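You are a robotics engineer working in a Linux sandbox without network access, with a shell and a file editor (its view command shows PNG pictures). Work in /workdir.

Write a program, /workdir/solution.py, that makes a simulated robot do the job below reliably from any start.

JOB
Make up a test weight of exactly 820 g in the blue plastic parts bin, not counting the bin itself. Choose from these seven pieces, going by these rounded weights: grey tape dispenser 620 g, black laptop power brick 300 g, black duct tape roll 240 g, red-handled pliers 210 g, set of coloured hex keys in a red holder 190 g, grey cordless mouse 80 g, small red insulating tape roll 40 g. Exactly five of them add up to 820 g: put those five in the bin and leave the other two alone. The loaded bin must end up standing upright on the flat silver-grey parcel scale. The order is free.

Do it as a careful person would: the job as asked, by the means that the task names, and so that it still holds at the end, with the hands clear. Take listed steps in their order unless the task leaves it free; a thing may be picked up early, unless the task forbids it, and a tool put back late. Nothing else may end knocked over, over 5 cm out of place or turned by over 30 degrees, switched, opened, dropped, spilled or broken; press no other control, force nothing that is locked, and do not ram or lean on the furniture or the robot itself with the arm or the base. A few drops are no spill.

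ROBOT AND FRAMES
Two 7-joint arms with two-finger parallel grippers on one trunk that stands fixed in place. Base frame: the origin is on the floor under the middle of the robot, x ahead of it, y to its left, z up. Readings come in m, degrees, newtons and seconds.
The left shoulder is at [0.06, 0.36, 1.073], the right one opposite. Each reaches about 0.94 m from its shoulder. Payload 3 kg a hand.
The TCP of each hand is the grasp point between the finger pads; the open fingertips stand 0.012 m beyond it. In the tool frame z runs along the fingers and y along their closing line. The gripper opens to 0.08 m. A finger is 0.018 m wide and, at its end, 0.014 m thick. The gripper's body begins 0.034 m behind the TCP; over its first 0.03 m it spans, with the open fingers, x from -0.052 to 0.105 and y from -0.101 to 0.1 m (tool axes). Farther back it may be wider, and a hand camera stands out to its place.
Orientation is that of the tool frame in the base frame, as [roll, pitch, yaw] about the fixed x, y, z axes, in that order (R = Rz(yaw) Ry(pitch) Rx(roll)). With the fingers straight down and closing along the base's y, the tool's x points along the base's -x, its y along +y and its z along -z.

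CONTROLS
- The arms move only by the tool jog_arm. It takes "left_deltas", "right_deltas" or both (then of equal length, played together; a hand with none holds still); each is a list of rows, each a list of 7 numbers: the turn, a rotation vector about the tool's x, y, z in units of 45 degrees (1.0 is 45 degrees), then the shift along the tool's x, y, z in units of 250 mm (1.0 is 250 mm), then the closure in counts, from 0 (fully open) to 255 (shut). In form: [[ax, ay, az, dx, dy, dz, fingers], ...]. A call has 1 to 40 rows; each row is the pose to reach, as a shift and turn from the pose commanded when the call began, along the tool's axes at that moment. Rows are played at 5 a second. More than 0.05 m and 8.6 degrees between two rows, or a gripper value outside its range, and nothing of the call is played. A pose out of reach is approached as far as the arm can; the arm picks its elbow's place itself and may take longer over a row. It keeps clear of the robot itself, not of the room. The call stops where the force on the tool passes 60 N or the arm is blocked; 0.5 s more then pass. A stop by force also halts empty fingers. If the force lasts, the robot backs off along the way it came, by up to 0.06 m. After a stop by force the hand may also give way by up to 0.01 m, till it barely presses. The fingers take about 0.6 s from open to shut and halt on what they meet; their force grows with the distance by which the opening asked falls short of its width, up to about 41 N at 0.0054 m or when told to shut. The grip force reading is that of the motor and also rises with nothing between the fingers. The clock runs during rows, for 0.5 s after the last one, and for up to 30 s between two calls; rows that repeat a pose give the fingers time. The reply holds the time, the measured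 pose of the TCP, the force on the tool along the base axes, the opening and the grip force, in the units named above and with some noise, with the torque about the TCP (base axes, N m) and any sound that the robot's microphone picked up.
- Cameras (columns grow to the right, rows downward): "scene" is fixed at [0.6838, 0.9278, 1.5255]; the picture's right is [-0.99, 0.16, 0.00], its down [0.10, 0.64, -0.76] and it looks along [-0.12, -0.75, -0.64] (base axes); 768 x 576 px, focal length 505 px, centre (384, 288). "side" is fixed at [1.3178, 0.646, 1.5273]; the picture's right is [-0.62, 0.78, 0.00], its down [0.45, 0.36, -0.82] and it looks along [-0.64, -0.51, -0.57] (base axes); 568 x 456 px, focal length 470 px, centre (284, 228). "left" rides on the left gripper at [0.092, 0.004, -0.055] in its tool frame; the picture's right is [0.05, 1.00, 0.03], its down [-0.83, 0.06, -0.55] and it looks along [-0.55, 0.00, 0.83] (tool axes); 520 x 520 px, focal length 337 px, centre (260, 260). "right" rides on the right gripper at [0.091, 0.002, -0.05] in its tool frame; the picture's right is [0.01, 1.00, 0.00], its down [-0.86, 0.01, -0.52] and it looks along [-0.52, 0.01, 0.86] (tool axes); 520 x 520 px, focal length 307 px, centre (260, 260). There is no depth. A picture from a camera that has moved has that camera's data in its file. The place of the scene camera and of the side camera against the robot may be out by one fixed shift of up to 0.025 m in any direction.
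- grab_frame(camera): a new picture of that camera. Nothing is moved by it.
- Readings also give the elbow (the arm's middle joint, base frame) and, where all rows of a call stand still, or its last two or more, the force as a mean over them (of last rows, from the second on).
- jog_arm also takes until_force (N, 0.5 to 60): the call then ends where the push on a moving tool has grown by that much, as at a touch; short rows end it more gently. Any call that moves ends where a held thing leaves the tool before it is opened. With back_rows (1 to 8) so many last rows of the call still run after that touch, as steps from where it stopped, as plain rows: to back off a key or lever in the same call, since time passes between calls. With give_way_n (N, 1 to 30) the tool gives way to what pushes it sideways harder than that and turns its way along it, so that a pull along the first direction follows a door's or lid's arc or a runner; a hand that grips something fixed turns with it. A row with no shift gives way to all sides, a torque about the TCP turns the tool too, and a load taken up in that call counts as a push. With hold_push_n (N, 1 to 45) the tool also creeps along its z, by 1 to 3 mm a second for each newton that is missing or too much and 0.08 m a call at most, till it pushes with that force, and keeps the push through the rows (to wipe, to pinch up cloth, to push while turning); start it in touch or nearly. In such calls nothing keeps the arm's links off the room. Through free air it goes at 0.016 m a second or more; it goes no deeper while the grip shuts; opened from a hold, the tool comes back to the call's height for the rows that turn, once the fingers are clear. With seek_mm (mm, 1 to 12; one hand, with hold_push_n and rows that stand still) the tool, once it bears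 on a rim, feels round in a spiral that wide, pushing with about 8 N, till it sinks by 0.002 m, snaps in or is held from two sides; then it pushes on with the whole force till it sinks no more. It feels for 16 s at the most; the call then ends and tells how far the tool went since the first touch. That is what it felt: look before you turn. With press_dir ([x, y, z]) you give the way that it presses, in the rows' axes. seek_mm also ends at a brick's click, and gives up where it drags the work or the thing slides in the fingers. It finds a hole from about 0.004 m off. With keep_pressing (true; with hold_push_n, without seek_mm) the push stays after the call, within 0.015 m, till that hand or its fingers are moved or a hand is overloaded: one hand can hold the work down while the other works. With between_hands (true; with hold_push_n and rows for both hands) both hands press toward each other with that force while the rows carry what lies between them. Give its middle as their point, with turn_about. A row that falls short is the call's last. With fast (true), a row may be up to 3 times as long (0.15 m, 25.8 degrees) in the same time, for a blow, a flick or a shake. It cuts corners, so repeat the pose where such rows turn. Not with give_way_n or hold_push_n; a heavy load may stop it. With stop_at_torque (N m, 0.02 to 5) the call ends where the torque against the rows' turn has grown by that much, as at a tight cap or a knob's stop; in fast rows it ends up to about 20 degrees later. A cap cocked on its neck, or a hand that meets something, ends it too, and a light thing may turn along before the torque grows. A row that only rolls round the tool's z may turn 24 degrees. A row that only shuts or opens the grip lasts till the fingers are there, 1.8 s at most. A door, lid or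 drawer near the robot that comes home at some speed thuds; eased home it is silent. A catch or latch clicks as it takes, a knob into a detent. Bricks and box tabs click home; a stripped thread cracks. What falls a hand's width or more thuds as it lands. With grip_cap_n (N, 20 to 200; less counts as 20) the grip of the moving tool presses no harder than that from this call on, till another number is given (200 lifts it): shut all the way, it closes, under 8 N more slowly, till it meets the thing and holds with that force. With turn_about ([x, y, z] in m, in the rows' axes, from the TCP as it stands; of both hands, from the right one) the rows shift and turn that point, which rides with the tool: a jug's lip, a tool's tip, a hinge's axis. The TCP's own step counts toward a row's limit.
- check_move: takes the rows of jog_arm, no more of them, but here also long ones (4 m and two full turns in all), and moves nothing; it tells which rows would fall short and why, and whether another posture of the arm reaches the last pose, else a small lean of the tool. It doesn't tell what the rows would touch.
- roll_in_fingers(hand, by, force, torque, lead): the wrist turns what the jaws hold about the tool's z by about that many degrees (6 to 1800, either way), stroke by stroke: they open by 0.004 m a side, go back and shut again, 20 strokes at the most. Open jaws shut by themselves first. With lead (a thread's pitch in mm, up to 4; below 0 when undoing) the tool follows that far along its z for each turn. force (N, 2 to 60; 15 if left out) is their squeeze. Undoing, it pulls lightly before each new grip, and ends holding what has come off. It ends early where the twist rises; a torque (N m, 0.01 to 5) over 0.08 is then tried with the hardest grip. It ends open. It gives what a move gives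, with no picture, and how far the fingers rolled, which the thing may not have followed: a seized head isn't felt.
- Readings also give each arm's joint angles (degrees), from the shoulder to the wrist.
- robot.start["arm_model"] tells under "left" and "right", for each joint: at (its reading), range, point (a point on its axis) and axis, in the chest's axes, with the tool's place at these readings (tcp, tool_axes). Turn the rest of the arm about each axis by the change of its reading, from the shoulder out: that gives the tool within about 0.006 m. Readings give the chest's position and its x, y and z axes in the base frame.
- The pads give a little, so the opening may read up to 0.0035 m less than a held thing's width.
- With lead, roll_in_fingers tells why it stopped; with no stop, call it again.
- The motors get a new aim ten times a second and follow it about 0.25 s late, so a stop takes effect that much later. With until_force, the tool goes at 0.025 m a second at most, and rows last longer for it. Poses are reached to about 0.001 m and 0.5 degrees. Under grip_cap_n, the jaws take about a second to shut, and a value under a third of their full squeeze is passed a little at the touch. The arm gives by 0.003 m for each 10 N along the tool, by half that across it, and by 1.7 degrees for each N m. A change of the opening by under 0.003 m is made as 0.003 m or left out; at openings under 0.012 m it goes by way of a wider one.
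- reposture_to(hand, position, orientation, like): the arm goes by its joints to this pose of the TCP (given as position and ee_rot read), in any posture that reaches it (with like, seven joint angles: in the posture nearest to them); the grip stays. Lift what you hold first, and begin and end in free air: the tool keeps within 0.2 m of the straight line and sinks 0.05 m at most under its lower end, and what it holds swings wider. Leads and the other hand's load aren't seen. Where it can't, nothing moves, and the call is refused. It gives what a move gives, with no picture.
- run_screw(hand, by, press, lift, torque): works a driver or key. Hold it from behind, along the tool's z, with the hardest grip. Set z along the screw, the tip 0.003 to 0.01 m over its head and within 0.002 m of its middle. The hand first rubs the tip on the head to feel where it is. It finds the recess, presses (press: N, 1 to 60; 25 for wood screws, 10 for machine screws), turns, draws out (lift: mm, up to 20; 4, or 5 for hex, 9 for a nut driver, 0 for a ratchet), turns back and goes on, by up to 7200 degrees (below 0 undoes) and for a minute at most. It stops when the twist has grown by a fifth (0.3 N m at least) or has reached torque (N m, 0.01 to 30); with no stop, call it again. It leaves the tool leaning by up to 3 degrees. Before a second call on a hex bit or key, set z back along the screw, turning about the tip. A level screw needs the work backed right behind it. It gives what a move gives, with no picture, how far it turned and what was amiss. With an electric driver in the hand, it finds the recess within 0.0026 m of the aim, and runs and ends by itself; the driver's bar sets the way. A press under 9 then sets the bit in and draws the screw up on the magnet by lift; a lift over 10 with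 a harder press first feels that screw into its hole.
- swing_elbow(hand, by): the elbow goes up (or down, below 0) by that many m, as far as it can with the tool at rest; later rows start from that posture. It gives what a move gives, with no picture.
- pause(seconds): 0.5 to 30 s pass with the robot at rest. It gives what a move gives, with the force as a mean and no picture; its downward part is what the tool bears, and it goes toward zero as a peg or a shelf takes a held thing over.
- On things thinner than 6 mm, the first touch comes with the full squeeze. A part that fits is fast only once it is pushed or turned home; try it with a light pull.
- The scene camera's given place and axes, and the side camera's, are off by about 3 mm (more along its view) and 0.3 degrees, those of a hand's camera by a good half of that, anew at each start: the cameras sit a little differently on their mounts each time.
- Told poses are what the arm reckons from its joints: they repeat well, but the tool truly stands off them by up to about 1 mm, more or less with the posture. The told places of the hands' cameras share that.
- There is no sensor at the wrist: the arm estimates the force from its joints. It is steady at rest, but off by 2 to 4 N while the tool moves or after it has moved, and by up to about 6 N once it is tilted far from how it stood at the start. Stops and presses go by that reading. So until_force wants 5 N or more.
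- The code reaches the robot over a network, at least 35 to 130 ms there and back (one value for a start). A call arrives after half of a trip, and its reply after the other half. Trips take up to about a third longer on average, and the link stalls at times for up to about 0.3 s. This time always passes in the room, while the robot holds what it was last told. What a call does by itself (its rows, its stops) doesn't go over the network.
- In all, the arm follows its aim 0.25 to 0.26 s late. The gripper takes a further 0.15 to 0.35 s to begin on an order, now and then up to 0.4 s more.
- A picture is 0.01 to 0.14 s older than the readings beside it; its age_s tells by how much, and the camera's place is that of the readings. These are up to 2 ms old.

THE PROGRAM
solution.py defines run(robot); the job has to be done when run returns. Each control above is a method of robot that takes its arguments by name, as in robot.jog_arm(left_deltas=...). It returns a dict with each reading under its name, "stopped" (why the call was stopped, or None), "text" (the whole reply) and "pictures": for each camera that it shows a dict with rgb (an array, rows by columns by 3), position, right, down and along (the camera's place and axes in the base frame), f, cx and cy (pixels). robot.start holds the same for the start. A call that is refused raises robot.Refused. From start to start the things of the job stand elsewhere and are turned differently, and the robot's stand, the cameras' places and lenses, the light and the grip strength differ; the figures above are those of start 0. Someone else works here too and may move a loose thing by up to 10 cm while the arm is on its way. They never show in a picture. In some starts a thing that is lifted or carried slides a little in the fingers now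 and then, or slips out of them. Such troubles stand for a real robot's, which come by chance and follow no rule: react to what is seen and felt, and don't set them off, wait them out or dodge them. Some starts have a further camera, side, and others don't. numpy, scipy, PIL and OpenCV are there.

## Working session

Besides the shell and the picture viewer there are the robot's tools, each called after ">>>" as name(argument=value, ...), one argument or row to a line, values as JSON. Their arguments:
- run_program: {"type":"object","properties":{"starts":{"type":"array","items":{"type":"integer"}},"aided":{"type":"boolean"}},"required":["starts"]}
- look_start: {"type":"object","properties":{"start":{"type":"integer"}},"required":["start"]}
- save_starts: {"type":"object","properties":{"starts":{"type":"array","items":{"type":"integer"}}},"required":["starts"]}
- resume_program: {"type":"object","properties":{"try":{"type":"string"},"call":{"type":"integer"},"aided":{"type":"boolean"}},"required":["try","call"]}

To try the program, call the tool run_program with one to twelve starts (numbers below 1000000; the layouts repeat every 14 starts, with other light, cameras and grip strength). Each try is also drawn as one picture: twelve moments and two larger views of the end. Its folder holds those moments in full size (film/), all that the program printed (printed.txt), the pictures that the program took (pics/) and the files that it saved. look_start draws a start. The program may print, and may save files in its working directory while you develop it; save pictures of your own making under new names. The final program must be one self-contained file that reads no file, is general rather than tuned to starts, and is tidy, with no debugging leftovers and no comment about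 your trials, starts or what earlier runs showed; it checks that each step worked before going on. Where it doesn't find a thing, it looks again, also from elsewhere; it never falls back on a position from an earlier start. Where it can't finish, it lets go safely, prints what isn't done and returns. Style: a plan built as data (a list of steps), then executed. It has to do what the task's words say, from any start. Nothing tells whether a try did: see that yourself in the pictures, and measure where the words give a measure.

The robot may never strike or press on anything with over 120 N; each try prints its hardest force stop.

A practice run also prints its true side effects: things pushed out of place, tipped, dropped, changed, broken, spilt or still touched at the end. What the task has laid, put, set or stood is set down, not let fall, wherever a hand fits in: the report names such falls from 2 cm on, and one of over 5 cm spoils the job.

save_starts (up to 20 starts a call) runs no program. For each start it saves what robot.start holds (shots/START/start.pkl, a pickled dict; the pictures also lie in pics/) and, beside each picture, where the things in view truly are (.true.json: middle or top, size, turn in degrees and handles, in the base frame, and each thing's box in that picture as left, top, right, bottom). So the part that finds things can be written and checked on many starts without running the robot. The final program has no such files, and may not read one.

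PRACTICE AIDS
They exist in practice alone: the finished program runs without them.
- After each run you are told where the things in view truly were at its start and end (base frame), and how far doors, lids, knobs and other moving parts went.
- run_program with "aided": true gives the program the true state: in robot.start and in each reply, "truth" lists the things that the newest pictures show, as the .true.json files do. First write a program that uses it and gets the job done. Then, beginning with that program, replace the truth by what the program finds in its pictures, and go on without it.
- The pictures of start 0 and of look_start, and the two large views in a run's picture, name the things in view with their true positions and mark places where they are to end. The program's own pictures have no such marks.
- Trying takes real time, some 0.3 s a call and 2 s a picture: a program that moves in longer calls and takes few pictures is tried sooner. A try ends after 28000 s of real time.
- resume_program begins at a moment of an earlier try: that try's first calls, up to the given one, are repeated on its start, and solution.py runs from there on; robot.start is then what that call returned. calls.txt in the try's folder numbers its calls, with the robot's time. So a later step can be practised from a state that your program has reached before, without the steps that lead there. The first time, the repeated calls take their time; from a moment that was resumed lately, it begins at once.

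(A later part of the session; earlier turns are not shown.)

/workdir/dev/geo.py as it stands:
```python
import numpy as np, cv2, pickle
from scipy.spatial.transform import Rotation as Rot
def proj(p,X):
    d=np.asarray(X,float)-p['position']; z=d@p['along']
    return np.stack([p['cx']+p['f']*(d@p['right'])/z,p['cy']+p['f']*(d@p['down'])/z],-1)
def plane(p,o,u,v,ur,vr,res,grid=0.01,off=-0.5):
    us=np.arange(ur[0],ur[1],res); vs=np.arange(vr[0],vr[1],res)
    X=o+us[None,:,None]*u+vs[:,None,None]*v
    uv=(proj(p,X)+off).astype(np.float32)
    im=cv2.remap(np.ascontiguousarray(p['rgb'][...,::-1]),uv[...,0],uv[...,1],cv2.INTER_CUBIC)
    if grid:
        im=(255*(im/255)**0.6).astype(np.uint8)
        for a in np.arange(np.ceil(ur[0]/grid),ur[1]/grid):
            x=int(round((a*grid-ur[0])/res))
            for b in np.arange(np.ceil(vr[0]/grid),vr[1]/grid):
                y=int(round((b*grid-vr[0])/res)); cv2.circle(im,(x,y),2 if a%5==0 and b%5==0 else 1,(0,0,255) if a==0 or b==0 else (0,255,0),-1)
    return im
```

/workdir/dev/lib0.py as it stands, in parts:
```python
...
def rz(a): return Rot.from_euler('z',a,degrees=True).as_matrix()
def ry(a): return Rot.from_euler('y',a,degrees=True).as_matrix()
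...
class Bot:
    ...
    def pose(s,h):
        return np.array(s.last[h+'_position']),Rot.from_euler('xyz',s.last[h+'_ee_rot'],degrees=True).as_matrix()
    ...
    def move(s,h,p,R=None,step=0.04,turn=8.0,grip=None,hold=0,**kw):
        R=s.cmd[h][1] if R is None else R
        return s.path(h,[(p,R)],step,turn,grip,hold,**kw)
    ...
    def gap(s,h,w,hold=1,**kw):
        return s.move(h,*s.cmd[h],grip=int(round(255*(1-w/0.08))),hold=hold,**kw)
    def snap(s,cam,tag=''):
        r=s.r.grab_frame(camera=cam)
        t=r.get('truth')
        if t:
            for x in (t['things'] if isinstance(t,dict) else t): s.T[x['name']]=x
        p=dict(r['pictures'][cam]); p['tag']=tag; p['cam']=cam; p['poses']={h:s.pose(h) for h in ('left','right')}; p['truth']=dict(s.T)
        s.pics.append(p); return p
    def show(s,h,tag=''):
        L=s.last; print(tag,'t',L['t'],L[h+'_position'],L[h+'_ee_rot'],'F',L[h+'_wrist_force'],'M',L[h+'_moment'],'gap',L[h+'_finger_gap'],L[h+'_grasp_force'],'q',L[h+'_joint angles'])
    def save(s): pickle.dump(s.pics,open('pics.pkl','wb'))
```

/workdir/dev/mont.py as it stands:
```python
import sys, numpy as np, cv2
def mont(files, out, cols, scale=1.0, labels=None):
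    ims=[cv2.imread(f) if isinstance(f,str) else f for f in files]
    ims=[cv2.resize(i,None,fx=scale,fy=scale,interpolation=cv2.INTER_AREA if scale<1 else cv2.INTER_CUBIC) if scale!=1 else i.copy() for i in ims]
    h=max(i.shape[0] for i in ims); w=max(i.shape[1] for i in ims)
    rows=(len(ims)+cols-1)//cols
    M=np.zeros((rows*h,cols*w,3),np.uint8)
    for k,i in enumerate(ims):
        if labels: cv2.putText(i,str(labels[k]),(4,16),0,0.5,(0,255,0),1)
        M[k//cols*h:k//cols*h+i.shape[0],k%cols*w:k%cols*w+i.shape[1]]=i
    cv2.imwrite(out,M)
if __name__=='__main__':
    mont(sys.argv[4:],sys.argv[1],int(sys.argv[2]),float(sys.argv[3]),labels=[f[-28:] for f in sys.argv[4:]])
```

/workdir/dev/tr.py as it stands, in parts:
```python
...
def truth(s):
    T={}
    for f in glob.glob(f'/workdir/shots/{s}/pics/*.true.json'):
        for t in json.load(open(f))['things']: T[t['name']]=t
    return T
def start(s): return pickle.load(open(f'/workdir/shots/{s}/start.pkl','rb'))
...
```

```bash
cd /workdir/dev; cat > fit.py <<'E'
import numpy as np, itertools
from scipy.spatial.transform import Rotation as Rot
from scipy import ndimage as ndi
def edges(V,E,ds=0.003):
    out=[]
    for i,j in E:
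        n=max(2,int(np.linalg.norm(V[i]-V[j])/ds)+1); out.append(np.linspace(V[i],V[j],n))
    return np.vstack(out)
def prism(poly,half,ds=0.003):
    n=len(poly); V=np.array([[x,s*half,z] for s in(-1,1) for x,z in poly])
    E=[(i,(i+1)%n) for i in range(n)]+[(n+i,n+(i+1)%n) for i in range(n)]+[(i,n+i) for i in range(n)]
    return edges(V,E,ds)
def rect(x0,x1,z0,z1): return [(x0,z0),(x1,z0),(x1,z1),(x0,z1)]
def hand(gap):
    P=[prism(rect(-.019,.019,-.034,-.1),.101),prism(rect(-.052,-.028,-.04,-.078),.017),
       prism([(.076,-.060),(.1,-.044),(.113,-.065),(.09,-.08)],.015),prism([(.03,-.087),(.08,-.067),(.08,-.075),(.03,-.095)],.006),
       prism(rect(-.009,.009,.012,-.008),gap/2+.014),prism(rect(-.01,.01,-.018,-.034),gap/2+.026)]
    a=np.linspace(0,2*np.pi,16,endpoint=False)
    P+= [np.c_[.045*np.cos(a),.045*np.sin(a),np.full(16,z)] for z in np.arange(-.106,-.26,-.004)]
    P+=[prism(rect(-.02,.02,-.11,-.14),.025)+[0,.065,0]]
    return np.vstack(P)
def height(x,y,m):
    # x across, y along (+ front)
    ax=np.abs(x); H=np.where((ax<.075)&(np.abs(y)<.1175),.004,0)
    H=np.where((ax<.075+m)&(y>.111-m)&(y<.1175+m),.064,H)
    H=np.where((ax>.071-m)&(ax<.075+m)&(np.abs(y)<.1175+m),.125,H)
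    H=np.where((ax<.075+m)&(y<-.105+m)&(y>-.1175-m),.125,H)
    H=np.where((ax>.063-m)&(ax<.075+m)&(y>.112-m)&(y<.1175+m),.125,H)
    return H
DOWN=np.diag([-1.,1,-1])
def ori(yaw,roll,tilt): return Rot.from_euler('ZXY',[yaw,roll,tilt],degrees=True).as_matrix()@DOWN
def zmin(P,R,x,y,m=0.003):
    Q=P@R.T; return (height(Q[:,0]+x,Q[:,1]+y,m)-Q[:,2]).max()
if __name__=='__main__':
    from scipy.optimize import differential_evolution as de
    P=hand(0.06); print(len(P))
    print('lowest TCP by yaw')
    for yaw in range(0,181,15):
        r=de(lambda v:zmin(P,ori(yaw,v[0],v[1]),v[2],v[3]),[(-45,45),(-60,60),(-.055,.055),(-.1,.1)],maxiter=60,popsize=25,polish=False,seed=1,tol=0)
        print(yaw,round(r.fun,3),np.round(r.x,3))
    print('lowest TCP by place')
    for y in (-.07,-.05,-.03,-.01,.01,.03,.05,.065):
      for x in (0,.015,.035):
        r=de(lambda v:zmin(P,ori(v[2],v[0],v[1]),x,y),[(-45,45),(-60,60),(0,360)],maxiter=60,popsize=25,polish=False,seed=1,tol=0)
        print(x,y,round(r.fun,3),np.round(r.x,0),end=' | ')
      print()
E
time python3 fit.py
```

```text
1940
lowest TCP by yaw
0 0.027 [-3.0000e-03  3.4373e+01 -5.2000e-02  5.0000e-03]
15 0.032 [-5.2400e-01  2.4056e+01 -3.8000e-02 -1.0000e-03]
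30 0.045 [-2.2117e+01  3.5184e+01 -1.7000e-02 -3.5000e-02]
45 0.058 [-3.8667e+01  4.3213e+01 -2.0000e-03 -5.4000e-02]
60 0.082 [-7.839 -3.103  0.015  0.1  ]
75 0.091 [0.    0.    0.008 0.099]
90 0.091 [-0.    -0.     0.009 -0.072]
105 0.091 [ 0.   -0.   -0.01 -0.03]
120 0.091 [1.28  4.984 0.014 0.073]
135 0.058 [ 3.8675e+01  4.3223e+01  2.0000e-03 -4.8000e-02]
150 0.045 [ 2.2051e+01  3.5019e+01  1.7000e-02 -3.2000e-02]
165 0.032 [ 3.4420e+00  2.4921e+01  3.8000e-02 -6.0000e-03]
180 0.027 [-0.0000e+00  3.4374e+01  5.2000e-02  3.0000e-03]
lowest TCP by place
0 -0.07 0.091 [  0.   0. 294.] | 0.015 -0.07 0.094 [ -0.   9. 117.] | 0.035 -0.07 0.101 [ 45. -24. 225.] | 
0 -0.05 0.056 [ 29.  28. 150.] | 0.015 -0.05 0.051 [ 31.  19. 154.] | 0.035 -0.05 0.051 [ 37.  34. 160.] | 
0 -0.03 0.055 [-22.  23.  27.] | 0.015 -0.03 0.044 [ 20.  33. 152.] | 0.035 -0.03 0.039 [ 24.  31. 162.] | 
0 -0.01 0.054 [-17.  20.  26.] | 0.015 -0.01 0.042 [  6.  25. 161.] | 0.035 -0.01 0.034 [  9.  25. 168.] | 
0 0.01 0.055 [  0.  13. 180.] | 0.015 0.01 0.042 [  1.  23. 174.] | 0.035 0.01 0.031 [ -2.  25. 184.] | 
0 0.03 0.055 [ 12.  17. 156.] | 0.015 0.03 0.042 [ -3.  25. 197.] | 0.035 0.03 0.032 [ -7.  25. 180.] | 
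0 0.05 0.055 [-10.  15. 201.] | 0.015 0.05 0.042 [ -4.  25. 199.] | 0.035 0.05 0.033 [ -8.  25. 180.] | 
0 0.065 0.056 [ 33.  34. 325.] | 0.015 0.065 0.049 [-26.  34. 207.] | 0.035 0.065 0.043 [-30.  34. 200.] | 
real	0m14.063s
user	0m14.123s
sys	0m0.056s
```

```bash
cd /workdir; cat > dev/e3.py <<'E'
Z=np.array([0,0,1.])
def unit(a): return np.array([np.cos(np.radians(a)),np.sin(np.radians(a)),0])
def run(robot):
    b=Bot(robot); h='left'
    B=b.T['parts bin']; c=np.array(B['centre']); z0=B['foot_top_z'][0]; c[2]=z0
    b.move('right',[0.4,-0.36,1.2])
    def at(n): p=np.array(b.T[n]['centre']); p[2]=z0; return p
    for n in ['insulating tape','hex key set','pliers','cordless mouse','laptop power brick']:
        p=at(n); yaw=(b.T[n]['yaw']+(90 if 'mouse' in n else 0)+90)%180-90
        b.move(h,p+0.13*Z,rz(yaw)@DOWN); b.snap(h,n)
        if n in('hex key set','pliers','cordless mouse'):
            b.move(h,p+0.07*Z,rz(yaw-90)@DOWN); b.snap(h,n)
    byaw=(B['yaw'])%180-90
    for n,s,zg,side in (('laptop power brick',0.052,0.017,-0.025),('pliers',0.06,0.0155,0.03)):
        p=at(n); yaw=(b.T[n]['yaw']+90)%180-90; u=unit(yaw)
        if n=='pliers':
            q=np.array(b.T[n]['handles'][0]); q[2]=z0; g=q-0.02*u
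        else: g=p-s*u
        R=rz(yaw)@ry(-20)@DOWN
        b.move(h,g+0.08*Z,R,grip=0); b.move(h,g+zg*Z,R,step=0.02,hold=1); b.snap(h,'pre'); b.gap(h,0); b.show(h,'grip')
        b.move(h,g+0.2*Z,step=0.02); b.snap(h,'held'); print(b.T[n]); b.show(h,'held')
        U=unit(byaw); V=unit(byaw+90); R=rz(byaw)@ry(10)@DOWN
        t=c-0.06*U+side*V
        b.move(h,t+0.26*Z,R); b.snap(h,'over'); print(b.T[n])
        b.move(h,t+0.13*Z,R,step=0.02,hold=2); b.move(h,t+0.085*Z,R,step=0.01,until_force=5); b.show(h,'down'); b.snap(h,'down'); print(b.T[n])
        r=b.gap(h,b.last[h+'_finger_gap']+0.012); print([k for k in r if 'sound' in k or 'heard' in k])
        b.move(h,t+0.2*Z); b.snap(h,'after'); print(b.T[n])
    b.save()
E
cat dev/lib0.py dev/e3.py > solution.py
```

```text
(no output)
```

>>> run_program(
  starts=[6],
  aided=true,
)

```text
start 6: the program ran to its end; ended at 63 s after 45 calls; force stops 0; side effects: laptop power brick was let fall 4 cm into its place; picture: runs/004_start6/film.png
truly, at the start (base frame, m): laptop power brick middle [0.732, 0.145, 0.784], turned -161.0 degrees; parts bin middle [0.644, -0.085, 0.833], turned 113.0 degrees; hex key set middle [0.666, 0.413, 0.785], turned 26.0 degrees; pliers middle [0.692, 0.337, 0.778], turned 4.0 degrees; cordless mouse middle [0.695, 0.243, 0.789], turned 93.0 degrees; insulating tape middle [0.563, 0.161, 0.78], turned 153.0 degrees; parcel scale middle [0.672, -0.416, 0.78], turned 117.0 degrees; mug middle [0.658, 0.566, 0.818], turned 111.0 degrees
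truly, at the end (base frame, m): laptop power brick middle [0.628, -0.111, 0.788], turned 180.0 degrees; parts bin middle [0.645, -0.092, 0.833], turned 115.0 degrees; hex key set middle [0.669, 0.378, 0.785], turned 26.0 degrees; pliers middle [0.702, 0.333, 0.778], turned 29.0 degrees; cordless mouse middle [0.695, 0.243, 0.789], turned 93.0 degrees; insulating tape middle [0.563, 0.161, 0.78], turned 153.0 degrees; parcel scale middle [0.672, -0.416, 0.78], turned 117.0 degrees; parcel scale tare button middle [0.724, -0.328, 0.79], slid to -0.0 (shut 0.0, open 0.002); duct tape middle [0.868, 0.014, 0.795], turned -13.0 degrees; light bulb box middle [0.913, -0.109, 0.83], turned 143.0 degrees
truly, parts that move: sixteen amp breaker lever turns from -35 (shut) to 35 (open) degrees: -35 at the start, -35 to -35 on the way, -35 at the end; parcel scale tare button slides from 0 (shut) to 2 (open) mm: -0 at the start, -0 to -0 on the way, -0 at the end
ck', 'centre': [0.731, 0.145, 0.967], 'size': [0.135, 0.052, 0.028], 'yaw': -161.0, 'tilt': 0, 'foot_top_z': [0.953, 0.982]}
held t 33.8 [0.6828, 0.1276, 0.9709] [179.9, 19.7, -161.1] F [-0.2, -0.3, -3.7] M [-0.17, 0.03, -0.17] gap 0.0519 34.7 q [34.5, 20.6, -13.2, 111.5, -15.0, 34.6, 53.0]
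{'name': 'laptop power brick', 'centre': [0.638, -0.115, 1.003], 'size': [0.135, 0.052, 0.028], 'yaw': -157.0, 'tilt': 30, 'foot_top_z': [0.957, 1.048]}
  stop left stopped in row 4 (left hand): the force on the tool changed by as much as was asked; the commanded pose now lies on the row's line, as far along as the tool got err 0.0233
down t 40.1 [0.5983, -0.132, 0.8793] [-179.6, -9.9, -157.0] F [0.8, 0.3, -3.5] M [-0.24, 0.13, -0.04] gap 0.0519 35.1 q [39.0, 47.2, 2.0, 75.2, 8.5, 61.9, 59.1]
{'name': 'laptop power brick', 'centre': [0.639, -0.115, 0.851], 'size': [0.135, 0.052, 0.028], 'yaw': -157.0, 'tilt': 30, 'foot_top_z': [0.805, 0.897]}
[]
{'name': 'laptop power brick', 'centre': [0.628, -0.111, 0.788], 'size': [0.135, 0.052, 0.028], 'yaw': 180.0, 'tilt': 0, 'foot_top_z': [0.775, 0.802]}
  stop left None err 0.025
grip t 49.6 [0.637, 0.3437, 0.8134] [179.4, 21.2, -176.1] F [-0.9, 5.6, 45.9] M [0.1, 0.1, -0.35] gap 0.0 17.6 q [8.4, 28.4, -6.8, 133.3, -3.8, -2.5, 10.9]
  stop left None err 0.0237
{'name': 'pliers', 'centre': [0.702, 0.333, 0.778], 'size': [0.173, 0.04, 0.016], 'yaw': 29.0, 'tilt': 1, 'foot_top_z': [0.769, 0.788], 'handles': [[0.663, 0.319, 0.778]]}
held t 51.8 [0.63, 0.3474, 0.9483] [179.6, 19.7, -176.1] F [0.3, -0.3, -0.2] M [-0.12, -0.09, -0.19] gap 0.0 18.1 q [7.9, 7.8, -6.7, 136.0, -4.6, 16.6, 9.6]
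{'name': 'pliers', 'centre': [0.702, 0.333, 0.778], 'size': [0.173, 0.04, 0.016], 'yaw': 29.0, 'tilt': 1, 'foot_top_z': [0.769, 0.788], 'handles': [[0.663, 0.319, 0.778]]}
  stop left stopped in row 5 (left hand): the force on the tool changed by as much as was asked; the commanded pose now lies on the row's line, as far along as the tool got err 0.0086
down t 61.0 [0.5773, -0.0812, 0.8646] [-179.9, -9.7, -157.1] F [0.9, -0.1, -0.1] M [-0.02, -0.07, 0.04] gap 0.0 18.3 q [31.9, 39.6, 8.1, 91.6, 4.2, 53.8, 58.6]
{'name': 'pliers', 'centre': [0.702, 0.333, 0.778], 'size': [0.173, 0.04, 0.016], 'yaw': 29.0, 'tilt': 1, 'foot_top_z': [0.769, 0.788], 'handles': [[0.663, 0.319, 0.778]]}
[]
{'name': 'pliers', 'centre': [0.702, 0.333, 0.778], 'size': [0.173, 0.04, 0.016], 'yaw': 29.0, 'tilt': 1, 'foot_top_z': [0.769, 0.788], 'handles': [[0.663, 0.319, 0.778]]}
```

```bash
cd /workdir; cut -c1-230 runs/004*/printed.txt; python3 dev/mont.py view/a.png 4 0.9 $(ls runs/004*/pics/*_left.png | tail -n +2 | head -8); python3 dev/mont.py view/b.png 5 0.7 $(ls runs/004*/pics/*_left.png | tail -n 10)
```

```text
grip t 31.2 [0.6832, 0.1276, 0.7875] [179.9, 20.0, -161.1] F [-1.5, 0.8, 1.2] M [-0.15, -0.55, 0.13] gap 0.0519 35.1 q [34.5, 41.6, -14.2, 109.8, -16.5, 15.6, 59.3]
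{'name': 'laptop power brick', 'centre': [0.731, 0.145, 0.967], 'size': [0.135, 0.052, 0.028], 'yaw': -161.0, 'tilt': 0, 'foot_top_z': [0.953, 0.982]}
held t 33.8 [0.6828, 0.1276, 0.9709] [179.9, 19.7, -161.1] F [-0.2, -0.3, -3.7] M [-0.17, 0.03, -0.17] gap 0.0519 34.7 q [34.5, 20.6, -13.2, 111.5, -15.0, 34.6, 53.0]
{'name': 'laptop power brick', 'centre': [0.638, -0.115, 1.003], 'size': [0.135, 0.052, 0.028], 'yaw': -157.0, 'tilt': 30, 'foot_top_z': [0.957, 1.048]}
  stop left stopped in row 4 (left hand): the force on the tool changed by as much as was asked; the commanded pose now lies on the row's line, as far along as the tool got err 0.0233
down t 40.1 [0.5983, -0.132, 0.8793] [-179.6, -9.9, -157.0] F [0.8, 0.3, -3.5] M [-0.24, 0.13, -0.04] gap 0.0519 35.1 q [39.0, 47.2, 2.0, 75.2, 8.5, 61.9, 59.1]
{'name': 'laptop power brick', 'centre': [0.639, -0.115, 0.851], 'size': [0.135, 0.052, 0.028], 'yaw': -157.0, 'tilt': 30, 'foot_top_z': [0.805, 0.897]}
[]
{'name': 'laptop power brick', 'centre': [0.628, -0.111, 0.788], 'size': [0.135, 0.052, 0.028], 'yaw': 180.0, 'tilt': 0, 'foot_top_z': [0.775, 0.802]}
  stop left None err 0.025
grip t 49.6 [0.637, 0.3437, 0.8134] [179.4, 21.2, -176.1] F [-0.9, 5.6, 45.9] M [0.1, 0.1, -0.35] gap 0.0 17.6 q [8.4, 28.4, -6.8, 133.3, -3.8, -2.5, 10.9]
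  stop left None err 0.0237
{'name': 'pliers', 'centre': [0.702, 0.333, 0.778], 'size': [0.173, 0.04, 0.016], 'yaw': 29.0, 'tilt': 1, 'foot_top_z': [0.769, 0.788], 'handles': [[0.663, 0.319, 0.778]]}
held t 51.8 [0.63, 0.3474, 0.9483] [179.6, 19.7, -176.1] F [0.3, -0.3, -0.2] M [-0.12, -0.09, -0.19] gap 0.0 18.1 q [7.9, 7.8, -6.7, 136.0, -4.6, 16.6, 9.6]
{'name': 'pliers', 'centre': [0.702, 0.333, 0.778], 'size': [0.173, 0.04, 0.016], 'yaw': 29.0, 'tilt': 1, 'foot_top_z': [0.769, 0.788], 'handles': [[0.663, 0.319, 0.778]]}
  stop left stopped in row 5 (left hand): the force on the tool changed by as much as was asked; the commanded pose now lies on the row's line, as far along as the tool got err 0.0086
down t 61.0 [0.5773, -0.0812, 0.8646] [-179.9, -9.7, -157.1] F [0.9, -0.1, -0.1] M [-0.02, -0.07, 0.04] gap 0.0 18.3 q [31.9, 39.6, 8.1, 91.6, 4.2, 53.8, 58.6]
{'name': 'pliers', 'centre': [0.702, 0.333, 0.778], 'size': [0.173, 0.04, 0.016], 'yaw': 29.0, 'tilt': 1, 'foot_top_z': [0.769, 0.788], 'handles': [[0.663, 0.319, 0.778]]}
[]
{'name': 'pliers', 'centre': [0.702, 0.333, 0.778], 'size': [0.173, 0.04, 0.016], 'yaw': 29.0, 'tilt': 1, 'foot_top_z': [0.769, 0.788], 'handles': [[0.663, 0.319, 0.778]]}
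```

View /workdir/view/a.png

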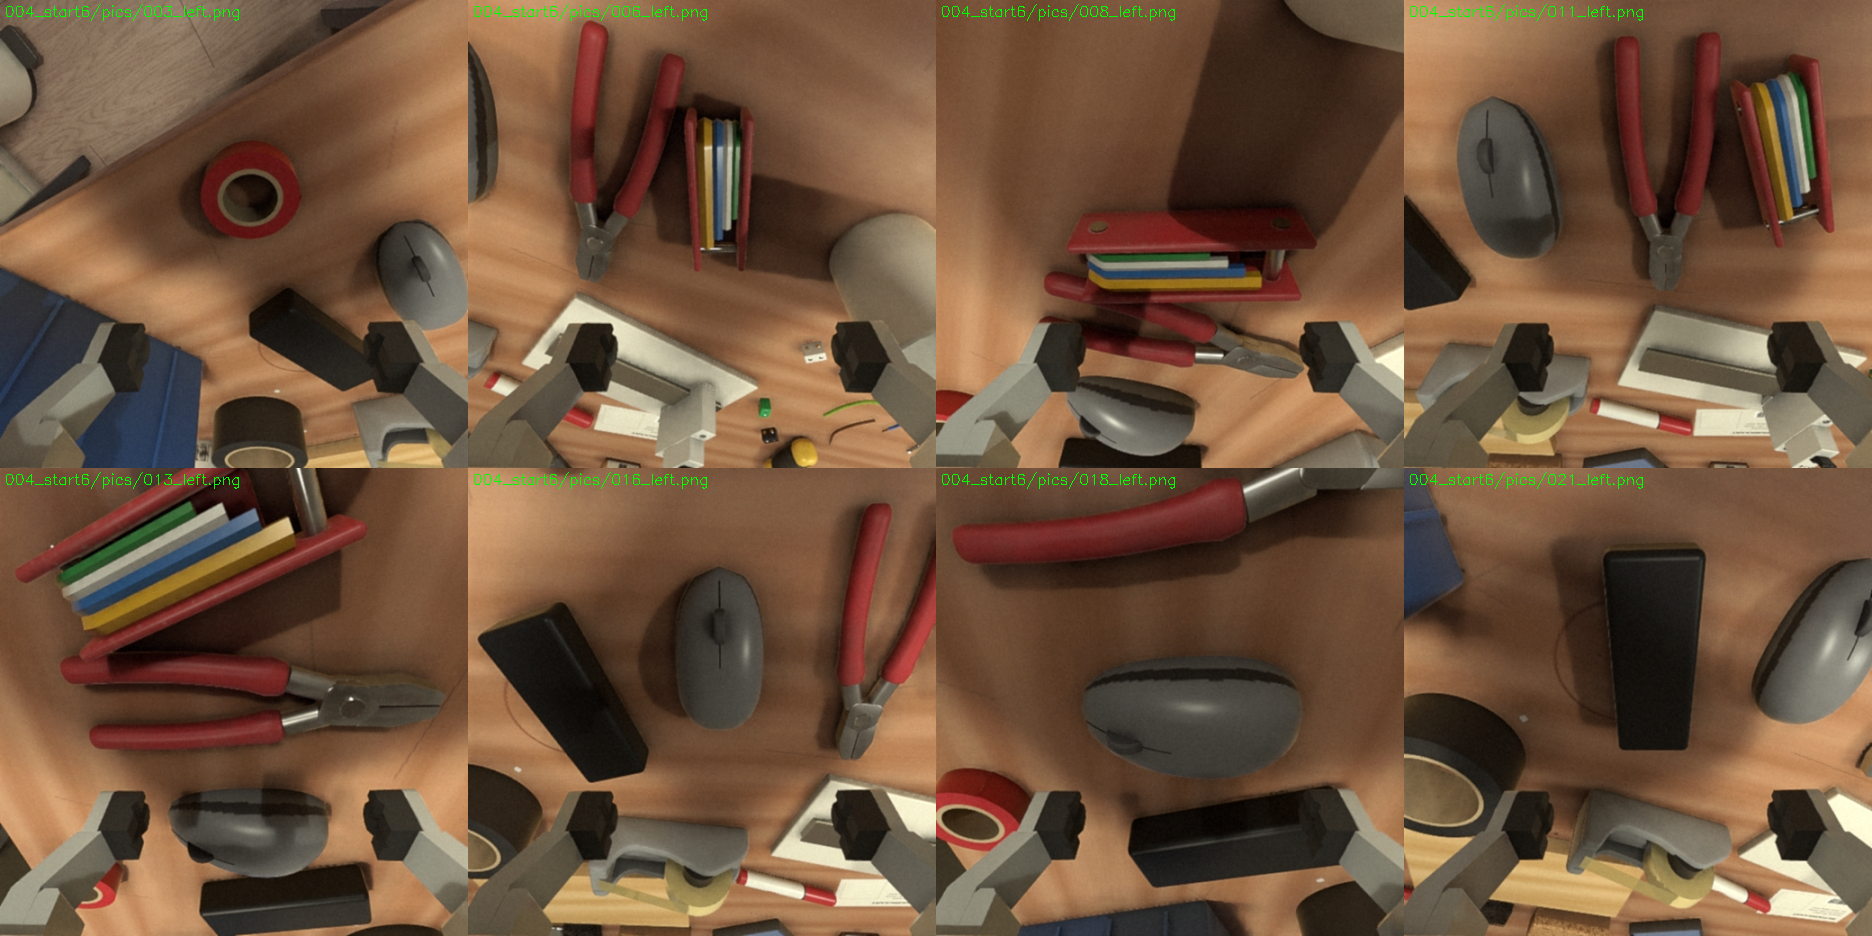

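View /workdir/view/b.png

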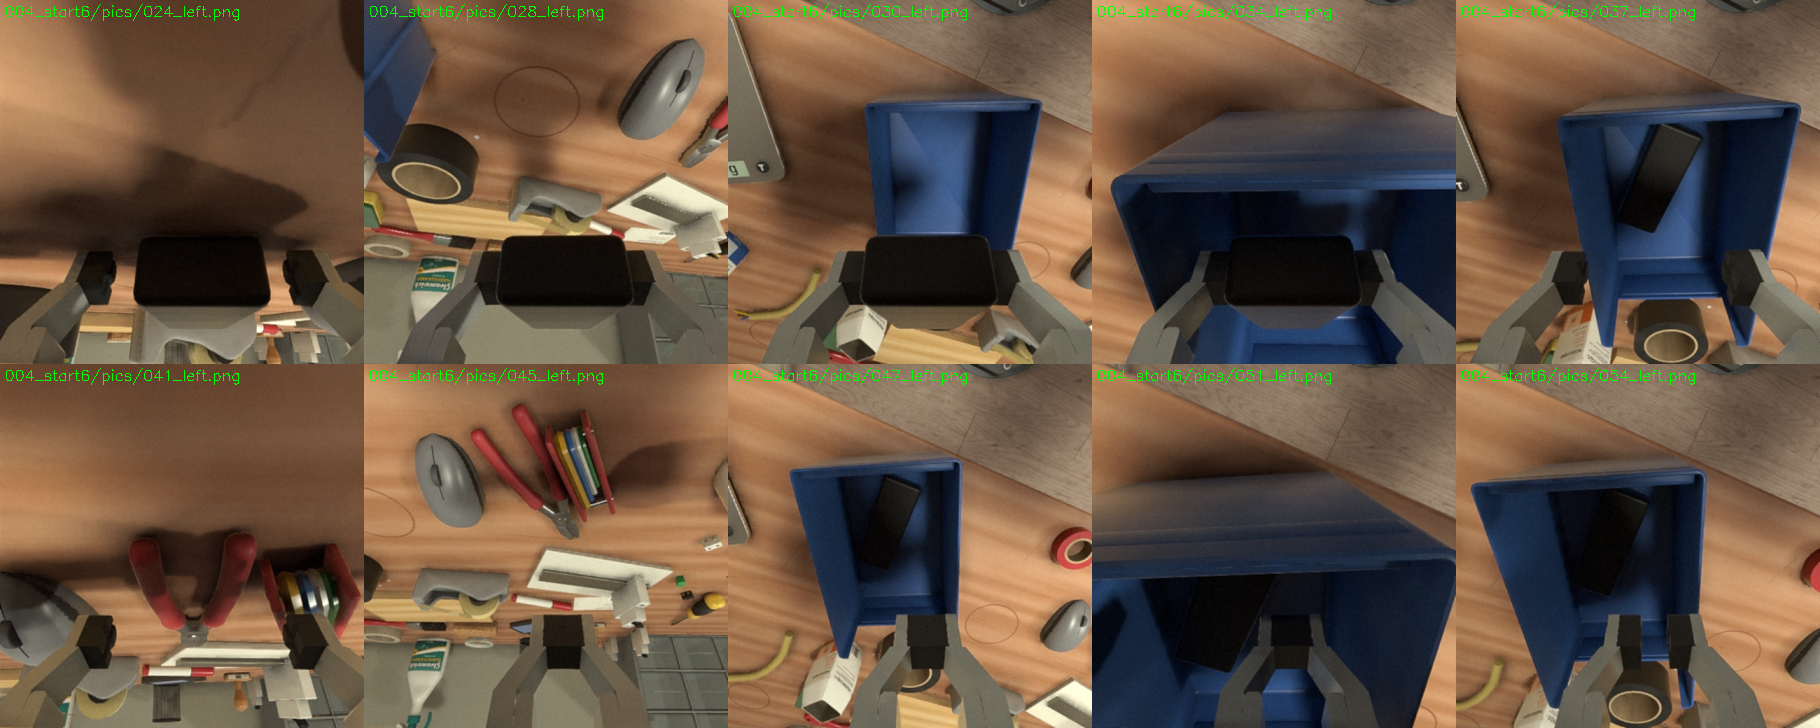

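```bash
cd /workdir; cat > dev/e4.py <<'E'
Z=np.array([0,0,1.])
def unit(a): return np.array([np.cos(np.radians(a)),np.sin(np.radians(a)),0])
def run(robot):
    b=Bot(robot); h='left'
    B=b.T['parts bin']; c=np.array(B['centre']); z0=B['foot_top_z'][0]; c[2]=z0
    b.move('right',[0.4,-0.36,1.2])
    def at(n): p=np.array(b.T[n]['centre']); p[2]=z0; return p
    byaw=(B['yaw'])%180-90
    for n,s,zg,side,tl in (('laptop power brick',0.055,0.017,-0.03,20),('pliers',0.06,0.0155,0.028,15)):
        p=at(n); yaw=(b.T[n]['yaw']+90)%180-90; u=unit(yaw)
        if n=='pliers': g=p-0.072*u
        else: g=p-s*u
        R=rz(yaw)@ry(-20)@DOWN
        b.move(h,g+0.16*Z,rz(yaw)@DOWN,grip=30); b.snap(h,'pre');b.move(h,g+0.08*Z,R); b.move(h,g+zg*Z,R,step=0.02,hold=1);  b.gap(h,0); b.show(h,'grip')
        b.move(h,g+0.2*Z,step=0.02); b.snap(h,'held'); print(b.T[n]); b.show(h,'held')
        U=unit(byaw); V=unit(byaw+90); R=rz(byaw)@ry(tl)@DOWN
        t=c-0.06*U+side*V
        b.move(h,t+0.26*Z,R); b.snap(h,'over'); print(b.T[n])
        b.move(h,t+0.13*Z,R,step=0.02,hold=2); b.move(h,t+0.085*Z,R,step=0.01,until_force=5); b.show(h,'down'); b.snap(h,'down'); print(b.T[n])
        r=b.gap(h,b.last[h+'_finger_gap']+0.008); print([k for k in r][-6:])
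        b.move(h,t+0.2*Z); b.snap(h,'after'); print(b.T[n])
    b.save()
E
cat dev/lib0.py dev/e4.py > solution.py
```

```text
(no output)
```

>>> run_program(
  starts=[7],
  aided=true,
)

```text
start 7: the program ran to its end; ended at 43 s after 31 calls; force stops 0; side effects: laptop power brick was let fall 4 cm into its place; picture: runs/005_start7/film.png
truly, at the start (base frame, m): laptop power brick middle [0.735, 0.161, 0.789], turned 179.0 degrees; parts bin middle [0.634, -0.11, 0.838], turned -104.0 degrees; hex key set middle [0.682, 0.235, 0.789], turned 4.0 degrees; pliers middle [0.669, 0.321, 0.783], turned 7.0 degrees; cordless mouse middle [0.648, 0.48, 0.793], turned -144.0 degrees; insulating tape middle [0.598, 0.112, 0.785], turned -62.0 degrees; parcel scale middle [0.737, -0.399, 0.784], turned -17.0 degrees
truly, at the end (base frame, m): laptop power brick middle [0.614, -0.165, 0.793], turned 149.0 degrees; parts bin middle [0.646, -0.163, 0.838], turned -116.0 degrees; hex key set middle [0.682, 0.237, 0.789], turned 3.0 degrees; pliers middle [0.652, -0.089, 0.906], turned -9.0 degrees; cordless mouse middle [0.648, 0.48, 0.793], turned -144.0 degrees; insulating tape middle [0.598, 0.112, 0.785], turned -62.0 degrees; parcel scale middle [0.737, -0.399, 0.784], turned -17.0 degrees; duct tape middle [0.883, -0.003, 0.799], turned -1.0 degrees; tape dispenser middle [0.862, 0.216, 0.811], turned 108.0 degrees
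truly, parts that move: sixteen amp breaker lever turns from -35 (shut) to 35 (open) degrees: -35 at the start, -35 to -35 on the way, -35 at the end; parcel scale tare button slides from 0 (shut) to 2 (open) mm: -0 at the start, -0 to -0 on the way, -0 at the end
03] gap 0.052 43.7 q [15.1, 16.6, 3.0, 117.6, -14.5, 27.4, 28.7]
{'name': 'laptop power brick', 'centre': [0.608, -0.135, 0.998], 'size': [0.135, 0.052, 0.028], 'yaw': 166.0, 'tilt': 40, 'foot_top_z': [0.944, 1.052]}
  stop left stopped in row 5 (left hand): the force on the tool changed by as much as was asked; the commanded pose now lies on the row's line, as far along as the tool got err 0.0129
down t 20.3 [0.5694, -0.1245, 0.8729] [-179.9, -19.8, 166.0] F [-0.7, -0.9, -0.2] M [-0.03, 0.17, -0.19] gap 0.052 44.4 q [31.9, 53.9, 14.8, 64.5, -2.5, 80.1, 29.5]
{'name': 'laptop power brick', 'centre': [0.608, -0.135, 0.835], 'size': [0.135, 0.052, 0.028], 'yaw': 166.0, 'tilt': 40, 'foot_top_z': [0.782, 0.889]}
['right_elbow', "left joints allow a turn about the tool's z of", 'chest position', 'chest axes', 'truth', 'pictures']
{'name': 'laptop power brick', 'centre': [0.597, -0.136, 0.793], 'size': [0.135, 0.052, 0.028], 'yaw': 164.0, 'tilt': 0, 'foot_top_z': [0.779, 0.807]}
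grip t 30.8 [0.5964, 0.3125, 0.7912] [179.8, 19.8, -173.1] F [-1.9, -0.6, 0.9] M [-0.13, -0.18, -0.1] gap 0.055 43.9 q [16.6, 28.5, -13.4, 138.5, -18.0, -6.0, 31.0]
{'name': 'pliers', 'centre': [0.67, 0.319, 0.946], 'size': [0.173, 0.04, 0.016], 'yaw': 13.0, 'tilt': 17, 'foot_top_z': [0.912, 0.979], 'handles': [[0.631, 0.318, 0.958]]}
held t 33.4 [0.5977, 0.312, 0.9755] [179.8, 19.4, -173.0] F [-0.8, -1.7, -2.1] M [-0.14, -0.09, 0.08] gap 0.0548 42.8 q [11.8, 0.1, -6.9, 140.6, -11.6, 20.6, 22.1]
{'name': 'pliers', 'centre': [0.623, -0.08, 0.966], 'size': [0.173, 0.04, 0.016], 'yaw': -5.0, 'tilt': 53, 'foot_top_z': [0.89, 1.042], 'handles': [[0.6, -0.071, 0.999]]}
  stop left None err 0.0146
  stop left stopped in row 1 (left hand): the force on the tool changed by as much as was asked; the commanded pose now lies on the row's line, as far along as the tool got err 0.0599
down t 39.9 [0.584, -0.0695, 0.9199] [179.5, -14.8, 166.1] F [1.3, -0.4, 4.1] M [0.06, 0.1, -0.06] gap 0.0541 40.0 q [30.2, 40.6, 10.3, 79.8, -1.0, 73.8, 25.3]
{'name': 'pliers', 'centre': [0.652, -0.089, 0.907], 'size': [0.173, 0.04, 0.016], 'yaw': -9.0, 'tilt': 8, 'foot_top_z': [0.891, 0.922], 'handles': [[0.613, -0.075, 0.908]]}
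['right_elbow', "left joints allow a turn about the tool's z of", 'chest position', 'chest axes', 'truth', 'pictures']
{'name': 'pliers', 'centre': [0.652, -0.089, 0.906], 'size': [0.173, 0.04, 0.016], 'yaw': -9.0, 'tilt': 10, 'foot_top_z': [0.889, 0.923], 'handles': [[0.613, -0.075, 0.908]]}
```

```bash
cd /workdir; cut -c1-230 runs/005*/printed.txt | head -12;  python3 dev/mont.py view/b.png 5 0.7 $(ls runs/005*/pics/*_left.png | tail -n 10)
```

```text
grip t 10.0 [0.6802, 0.1625, 0.7922] [179.9, 20.0, 179.1] F [-0.5, -1.6, 1.7] M [-0.11, 0.04, 0.04] gap 0.052 44.2 q [20.4, 38.3, -4.5, 115.3, -22.2, 7.8, 37.9]
{'name': 'laptop power brick', 'centre': [0.735, 0.16, 0.973], 'size': [0.135, 0.052, 0.028], 'yaw': 179.0, 'tilt': 0, 'foot_top_z': [0.959, 0.986]}
held t 12.6 [0.6805, 0.1619, 0.9754] [179.9, 19.9, 179.0] F [-1.5, -0.9, -3.6] M [-0.09, -0.15, -0.03] gap 0.052 43.7 q [15.1, 16.6, 3.0, 117.6, -14.5, 27.4, 28.7]
{'name': 'laptop power brick', 'centre': [0.608, -0.135, 0.998], 'size': [0.135, 0.052, 0.028], 'yaw': 166.0, 'tilt': 40, 'foot_top_z': [0.944, 1.052]}
  stop left stopped in row 5 (left hand): the force on the tool changed by as much as was asked; the commanded pose now lies on the row's line, as far along as the tool got err 0.0129
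down t 20.3 [0.5694, -0.1245, 0.8729] [-179.9, -19.8, 166.0] F [-0.7, -0.9, -0.2] M [-0.03, 0.17, -0.19] gap 0.052 44.4 q [31.9, 53.9, 14.8, 64.5, -2.5, 80.1, 29.5]
{'name': 'laptop power brick', 'centre': [0.608, -0.135, 0.835], 'size': [0.135, 0.052, 0.028], 'yaw': 166.0, 'tilt': 40, 'foot_top_z': [0.782, 0.889]}
['right_elbow', "left joints allow a turn about the tool's z of", 'chest position', 'chest axes', 'truth', 'pictures']
{'name': 'laptop power brick', 'centre': [0.597, -0.136, 0.793], 'size': [0.135, 0.052, 0.028], 'yaw': 164.0, 'tilt': 0, 'foot_top_z': [0.779, 0.807]}
grip t 30.8 [0.5964, 0.3125, 0.7912] [179.8, 19.8, -173.1] F [-1.9, -0.6, 0.9] M [-0.13, -0.18, -0.1] gap 0.055 43.9 q [16.6, 28.5, -13.4, 138.5, -18.0, -6.0, 31.0]
{'name': 'pliers', 'centre': [0.67, 0.319, 0.946], 'size': [0.173, 0.04, 0.016], 'yaw': 13.0, 'tilt': 17, 'foot_top_z': [0.912, 0.979], 'handles': [[0.631, 0.318, 0.958]]}
held t 33.4 [0.5977, 0.312, 0.9755] [179.8, 19.4, -173.0] F [-0.8, -1.7, -2.1] M [-0.14, -0.09, 0.08] gap 0.0548 42.8 q [11.8, 0.1, -6.9, 140.6, -11.6, 20.6, 22.1]
```

View /workdir/view/b.png

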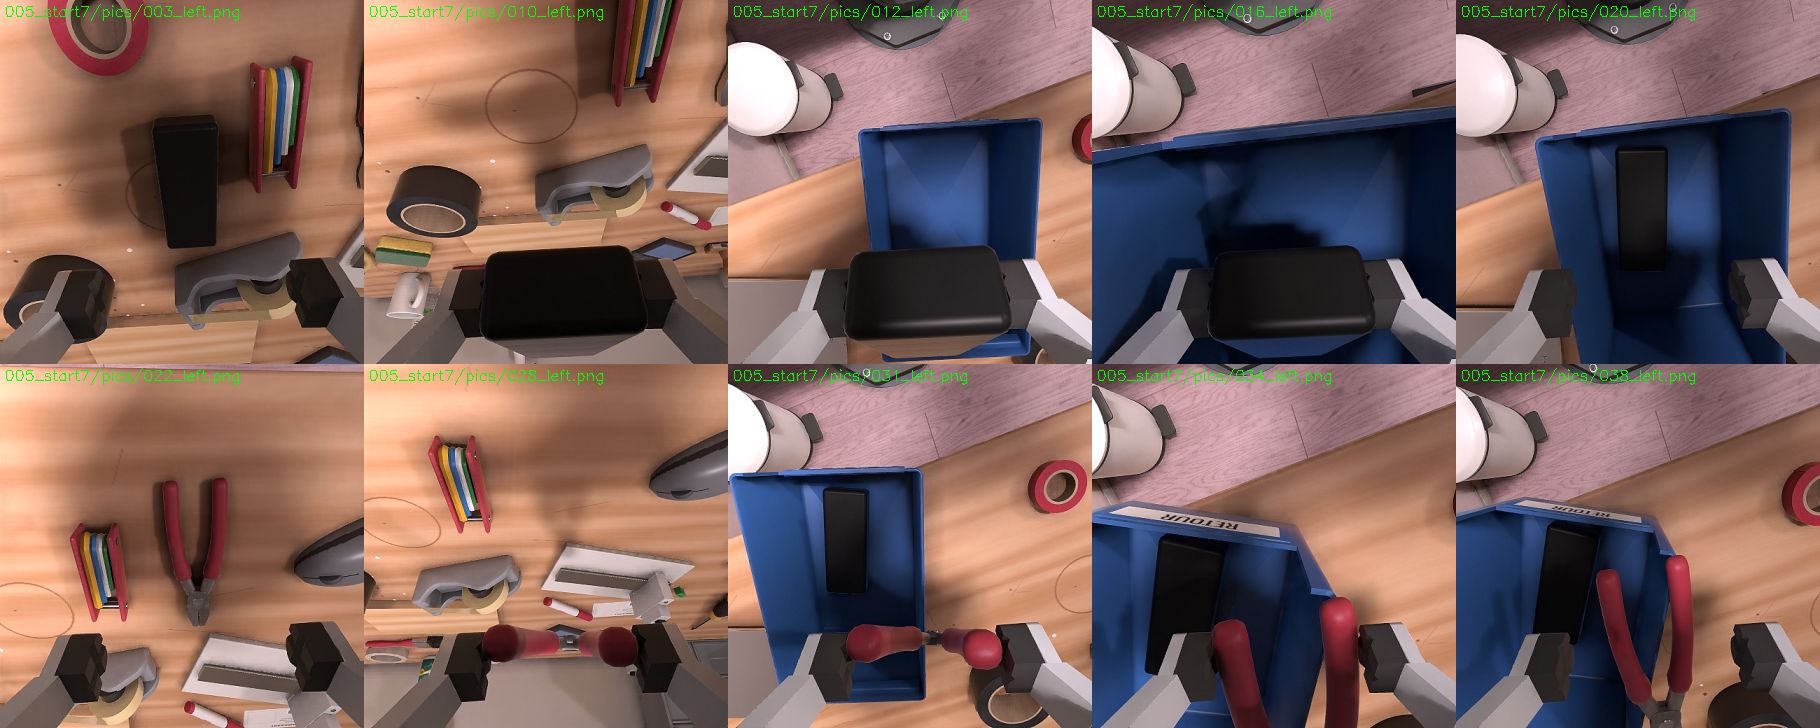

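```bash
cd /workdir; cat > dev/e5.py <<'E'
Z=np.array([0,0,1.])
def unit(a): return np.array([np.cos(np.radians(a)),np.sin(np.radians(a)),0])
def run(robot):
    b=Bot(robot); h='right'
    z0=b.T['parts bin']['foot_top_z'][0]
    def frame():
        B=b.T['parts bin']; c=np.array(B['centre']); c[2]=z0
        F=np.array(B['handles'][0])-c; F[2]=0; F/=np.linalg.norm(F)
        yaw=(np.degrees(np.arctan2(F[1],F[0])))%180-90
        R=rz(yaw)@DOWN
        return c,F,R[:,0],R
    def rel(tag):
        b.snap(h,tag); c,F,X,R=frame(); p=b.pose(h)[0]-c
        print(tag,'a %.4f b %.4f z %.4f'%(p@F,p@X,p[2]),b.T['parts bin']['centre'],b.T['parts bin']['yaw'],b.T['parts bin']['tilt'],b.last[h+'_wrist_force'])
    def push(tag,a0,b0,z,a1,b1,turn=0):
        c,F,X,R=frame(); R=rz(turn)@R
        b.move(h,c+a0*F+b0*X+0.17*Z,R,grip=255); b.move(h,c+a0*F+b0*X+z*Z,R,step=0.02,hold=1)
        b.move(h,c+a1*F+b1*X+z*Z,R,step=0.004,hold=2); rel(tag)
        b.move(h,c+(a0+a1)/2*F+(b0+b1)/2*X+z*Z,R); b.move(h,c+(a0+a1)/2*F+(b0+b1)/2*X+0.17*Z,R)
    c,F,X,R=frame(); print(c)
    push('body vs back (deep)',0.025,0.0,0.065,-0.025,0.0)
    push('finger vs front',0.06,0,0.068,0.11,0)
    push('finger vs back ledge',-0.06,0,0.118,-0.11,0)
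    push('knuckle vs front',0.05,0.03,0.047,0.10,0.03)
    push('finger vs side',0,0.03,0.122,0,0.068,turn=90)
    push('finger vs side',0,-0.03,0.122,0,-0.068,turn=90)
    c,F,X,R=frame()
    b.move(h,c+0.115*F+0.17*Z,R);b.move(h,c+0.12*F+0.1*Z,R,hold=2); b.move(h,c+0.12*F+0.06*Z,R,step=0.003,until_force=5); rel('front top'); b.move(h,c+0.115*F+0.17*Z,R)
    for tl,bb,aa in((25,0.035,0.01),(25,0.035,0.055),(22,0.02,0.01)):
        c,F,X,R=frame(); R=R@ry(tl)
        b.move(h,c+aa*F+bb*X+0.17*Z,R); b.move(h,c+aa*F+bb*X+0.1*Z,R,hold=2); b.move(h,c+aa*F+bb*X+0.018*Z,R,step=0.005,until_force=5); rel('tilt %d'%tl); b.show(h)
        b.snap('scene'); b.move(h,c+aa*F+bb*X+0.17*Z,R)
    b.save()
E
cat dev/lib0.py dev/e5.py > solution.py
cd dev; python3 -c "
from geo import *; from mont import mont; from tr import *
ims=[]
for s in (0,3,4,7,9,12):
  S=start(s); T=truth(s); z0=T['parts bin']['foot_top_z'][0]
  for z in (z0,0):
    im=plane(S['pictures']['right' if z==0 else 'scene'],np.array([0,0,z]),np.array([0,1.,0]),np.array([1.,0,0]),(-.95,-.05),(0.0,1.2),0.002,grid=0.1)
    ims.append(im)
mont(ims,'../view/a.png',4,0.85)
"
```

```text
(no output)
```

>>> run_program(
  starts=[4],
  aided=true,
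)

```text
start 4: the program ran to its end; ended at 81 s after 59 calls; force stops 0; side effects: none; picture: runs/006_start4/film.png
truly, at the start (base frame, m): laptop power brick middle [0.721, 0.437, 0.797], turned -120.0 degrees; parts bin middle [0.708, -0.223, 0.846], turned 2.0 degrees; hex key set middle [0.839, 0.051, 0.797], turned -104.0 degrees; pliers middle [0.716, 0.234, 0.791], turned -162.0 degrees; cordless mouse middle [0.708, 0.15, 0.801], turned -80.0 degrees; insulating tape middle [0.656, 0.029, 0.793], turned 19.0 degrees; parcel scale middle [0.737, -0.49, 0.792], turned -56.0 degrees
truly, at the end (base frame, m): laptop power brick middle [0.721, 0.437, 0.797], turned -120.0 degrees; parts bin middle [0.709, -0.224, 0.846], turned 4.0 degrees; hex key set middle [0.839, 0.051, 0.797], turned -104.0 degrees; pliers middle [0.716, 0.234, 0.791], turned -162.0 degrees; cordless mouse middle [0.708, 0.15, 0.801], turned -80.0 degrees; insulating tape middle [0.656, 0.029, 0.793], turned 19.0 degrees; parcel scale middle [0.737, -0.49, 0.792], turned -56.0 degrees; duct tape middle [0.909, -0.098, 0.807], turned 47.0 degrees; parcel scale tare button middle [0.696, -0.583, 0.802], slid to -0.0 (shut 0.0, open 0.002); short cable offcut middle [1.035, -0.437, 0.791], turned 29.0 degrees; sponge middle [1.086, -0.234, 0.799]; tape dispenser middle [0.931, 0.09, 0.819], turned 71.0 degrees
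truly, parts that move: parcel scale tare button slides from 0 (shut) to 2 (open) mm: -0 at the start, -0 to -0 on the way, -0 at the end
[ 0.708 -0.223  0.783]
body vs back (deep) a -0.0129 b 0.0011 z 0.0651 [0.708, -0.211, 0.846] 3.0 0 [-0.4, -0.2, -2.5]
finger vs front a 0.0993 b 0.0004 z 0.0676 [0.709, -0.222, 0.846] 3.0 0 [-1.7, 1.7, -2.7]
finger vs back ledge a -0.0994 b 0.0001 z 0.1173 [0.709, -0.212, 0.846] 3.0 0 [0.1, -0.4, -3.1]
knuckle vs front a 0.0888 b 0.0305 z 0.0468 [0.708, -0.223, 0.846] 3.0 0 [0.5, 2.0, -3.2]
finger vs side a 0.0000 b 0.0585 z 0.1220 [0.698, -0.224, 0.846] 3.0 0 [1.1, -0.1, -2.6]
finger vs side a 0.0000 b -0.0576 z 0.1214 [0.708, -0.224, 0.846] 3.0 0 [-1.2, -0.4, -2.7]
  stop right stopped in row 9 (right hand): the force on the tool changed by as much as was asked; the commanded pose now lies on the row's line, as far along as the tool got err 0.021
front top a 0.1204 b -0.0002 z 0.0810 [0.708, -0.224, 0.846] 4.0 0 [-0.7, 0.1, -1.7]
  stop right stopped in row 7 (right hand): the force on the tool changed by as much as was asked; the commanded pose now lies on the row's line, as far along as the tool got err 0.0559
tilt 25 a 0.0096 b 0.0354 z 0.0739 [0.708, -0.224, 0.846] 4.0 0 [-1.0, 0.9, -2.0]
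 t 65.6 [0.6733, -0.2357, 0.8569] [-179.6, -25.2, -176.9] F [-1.0, 0.9, -2.0] M [0.27, -0.05, -0.02] gap 0.0 24.3 q [9.0, 43.4, 2.1, 83.5, 1.5, 78.2, 7.0]
  stop right stopped in row 9 (right hand): the force on the tool changed by as much as was asked; the commanded pose now lies on the row's line, as far along as the tool got err 0.047
tilt 25 a 0.0557 b 0.0346 z 0.0650 [0.708, -0.224, 0.846] 4.0 0 [-0.9, 1.0, -2.3]
 t 71.9 [0.6769, -0.2817, 0.848] [179.8, -25.1, -176.7] F [-0.9, 1.0, -2.3] M [0.21, -0.25, -0.22] gap 0.0 24.4 q [5.9, 43.5, 1.1, 84.8, 1.0, 76.7, 3.2]
  stop right stopped in row 15 (right hand): the force on the tool changed by as much as was asked; the commanded pose now lies on the row's line, as far along as the tool got err 0.0217
tilt 22 a 0.0095 b 0.0214 z 0.0397 [0.709, -0.224, 0.846] 4.0 0 [-1.9, 1.1, 0.3]
 t 79.0 [0.6882, -0.2348, 0.8227] [-180.0, -22.2, -176.2] F [-1.9, 1.1, 0.3] M [0.09, -0.22, -0.15] gap 0.0 24.4 q [8.8, 47.1, 2.2, 82.4, 1.0, 72.6, 6.4]
```

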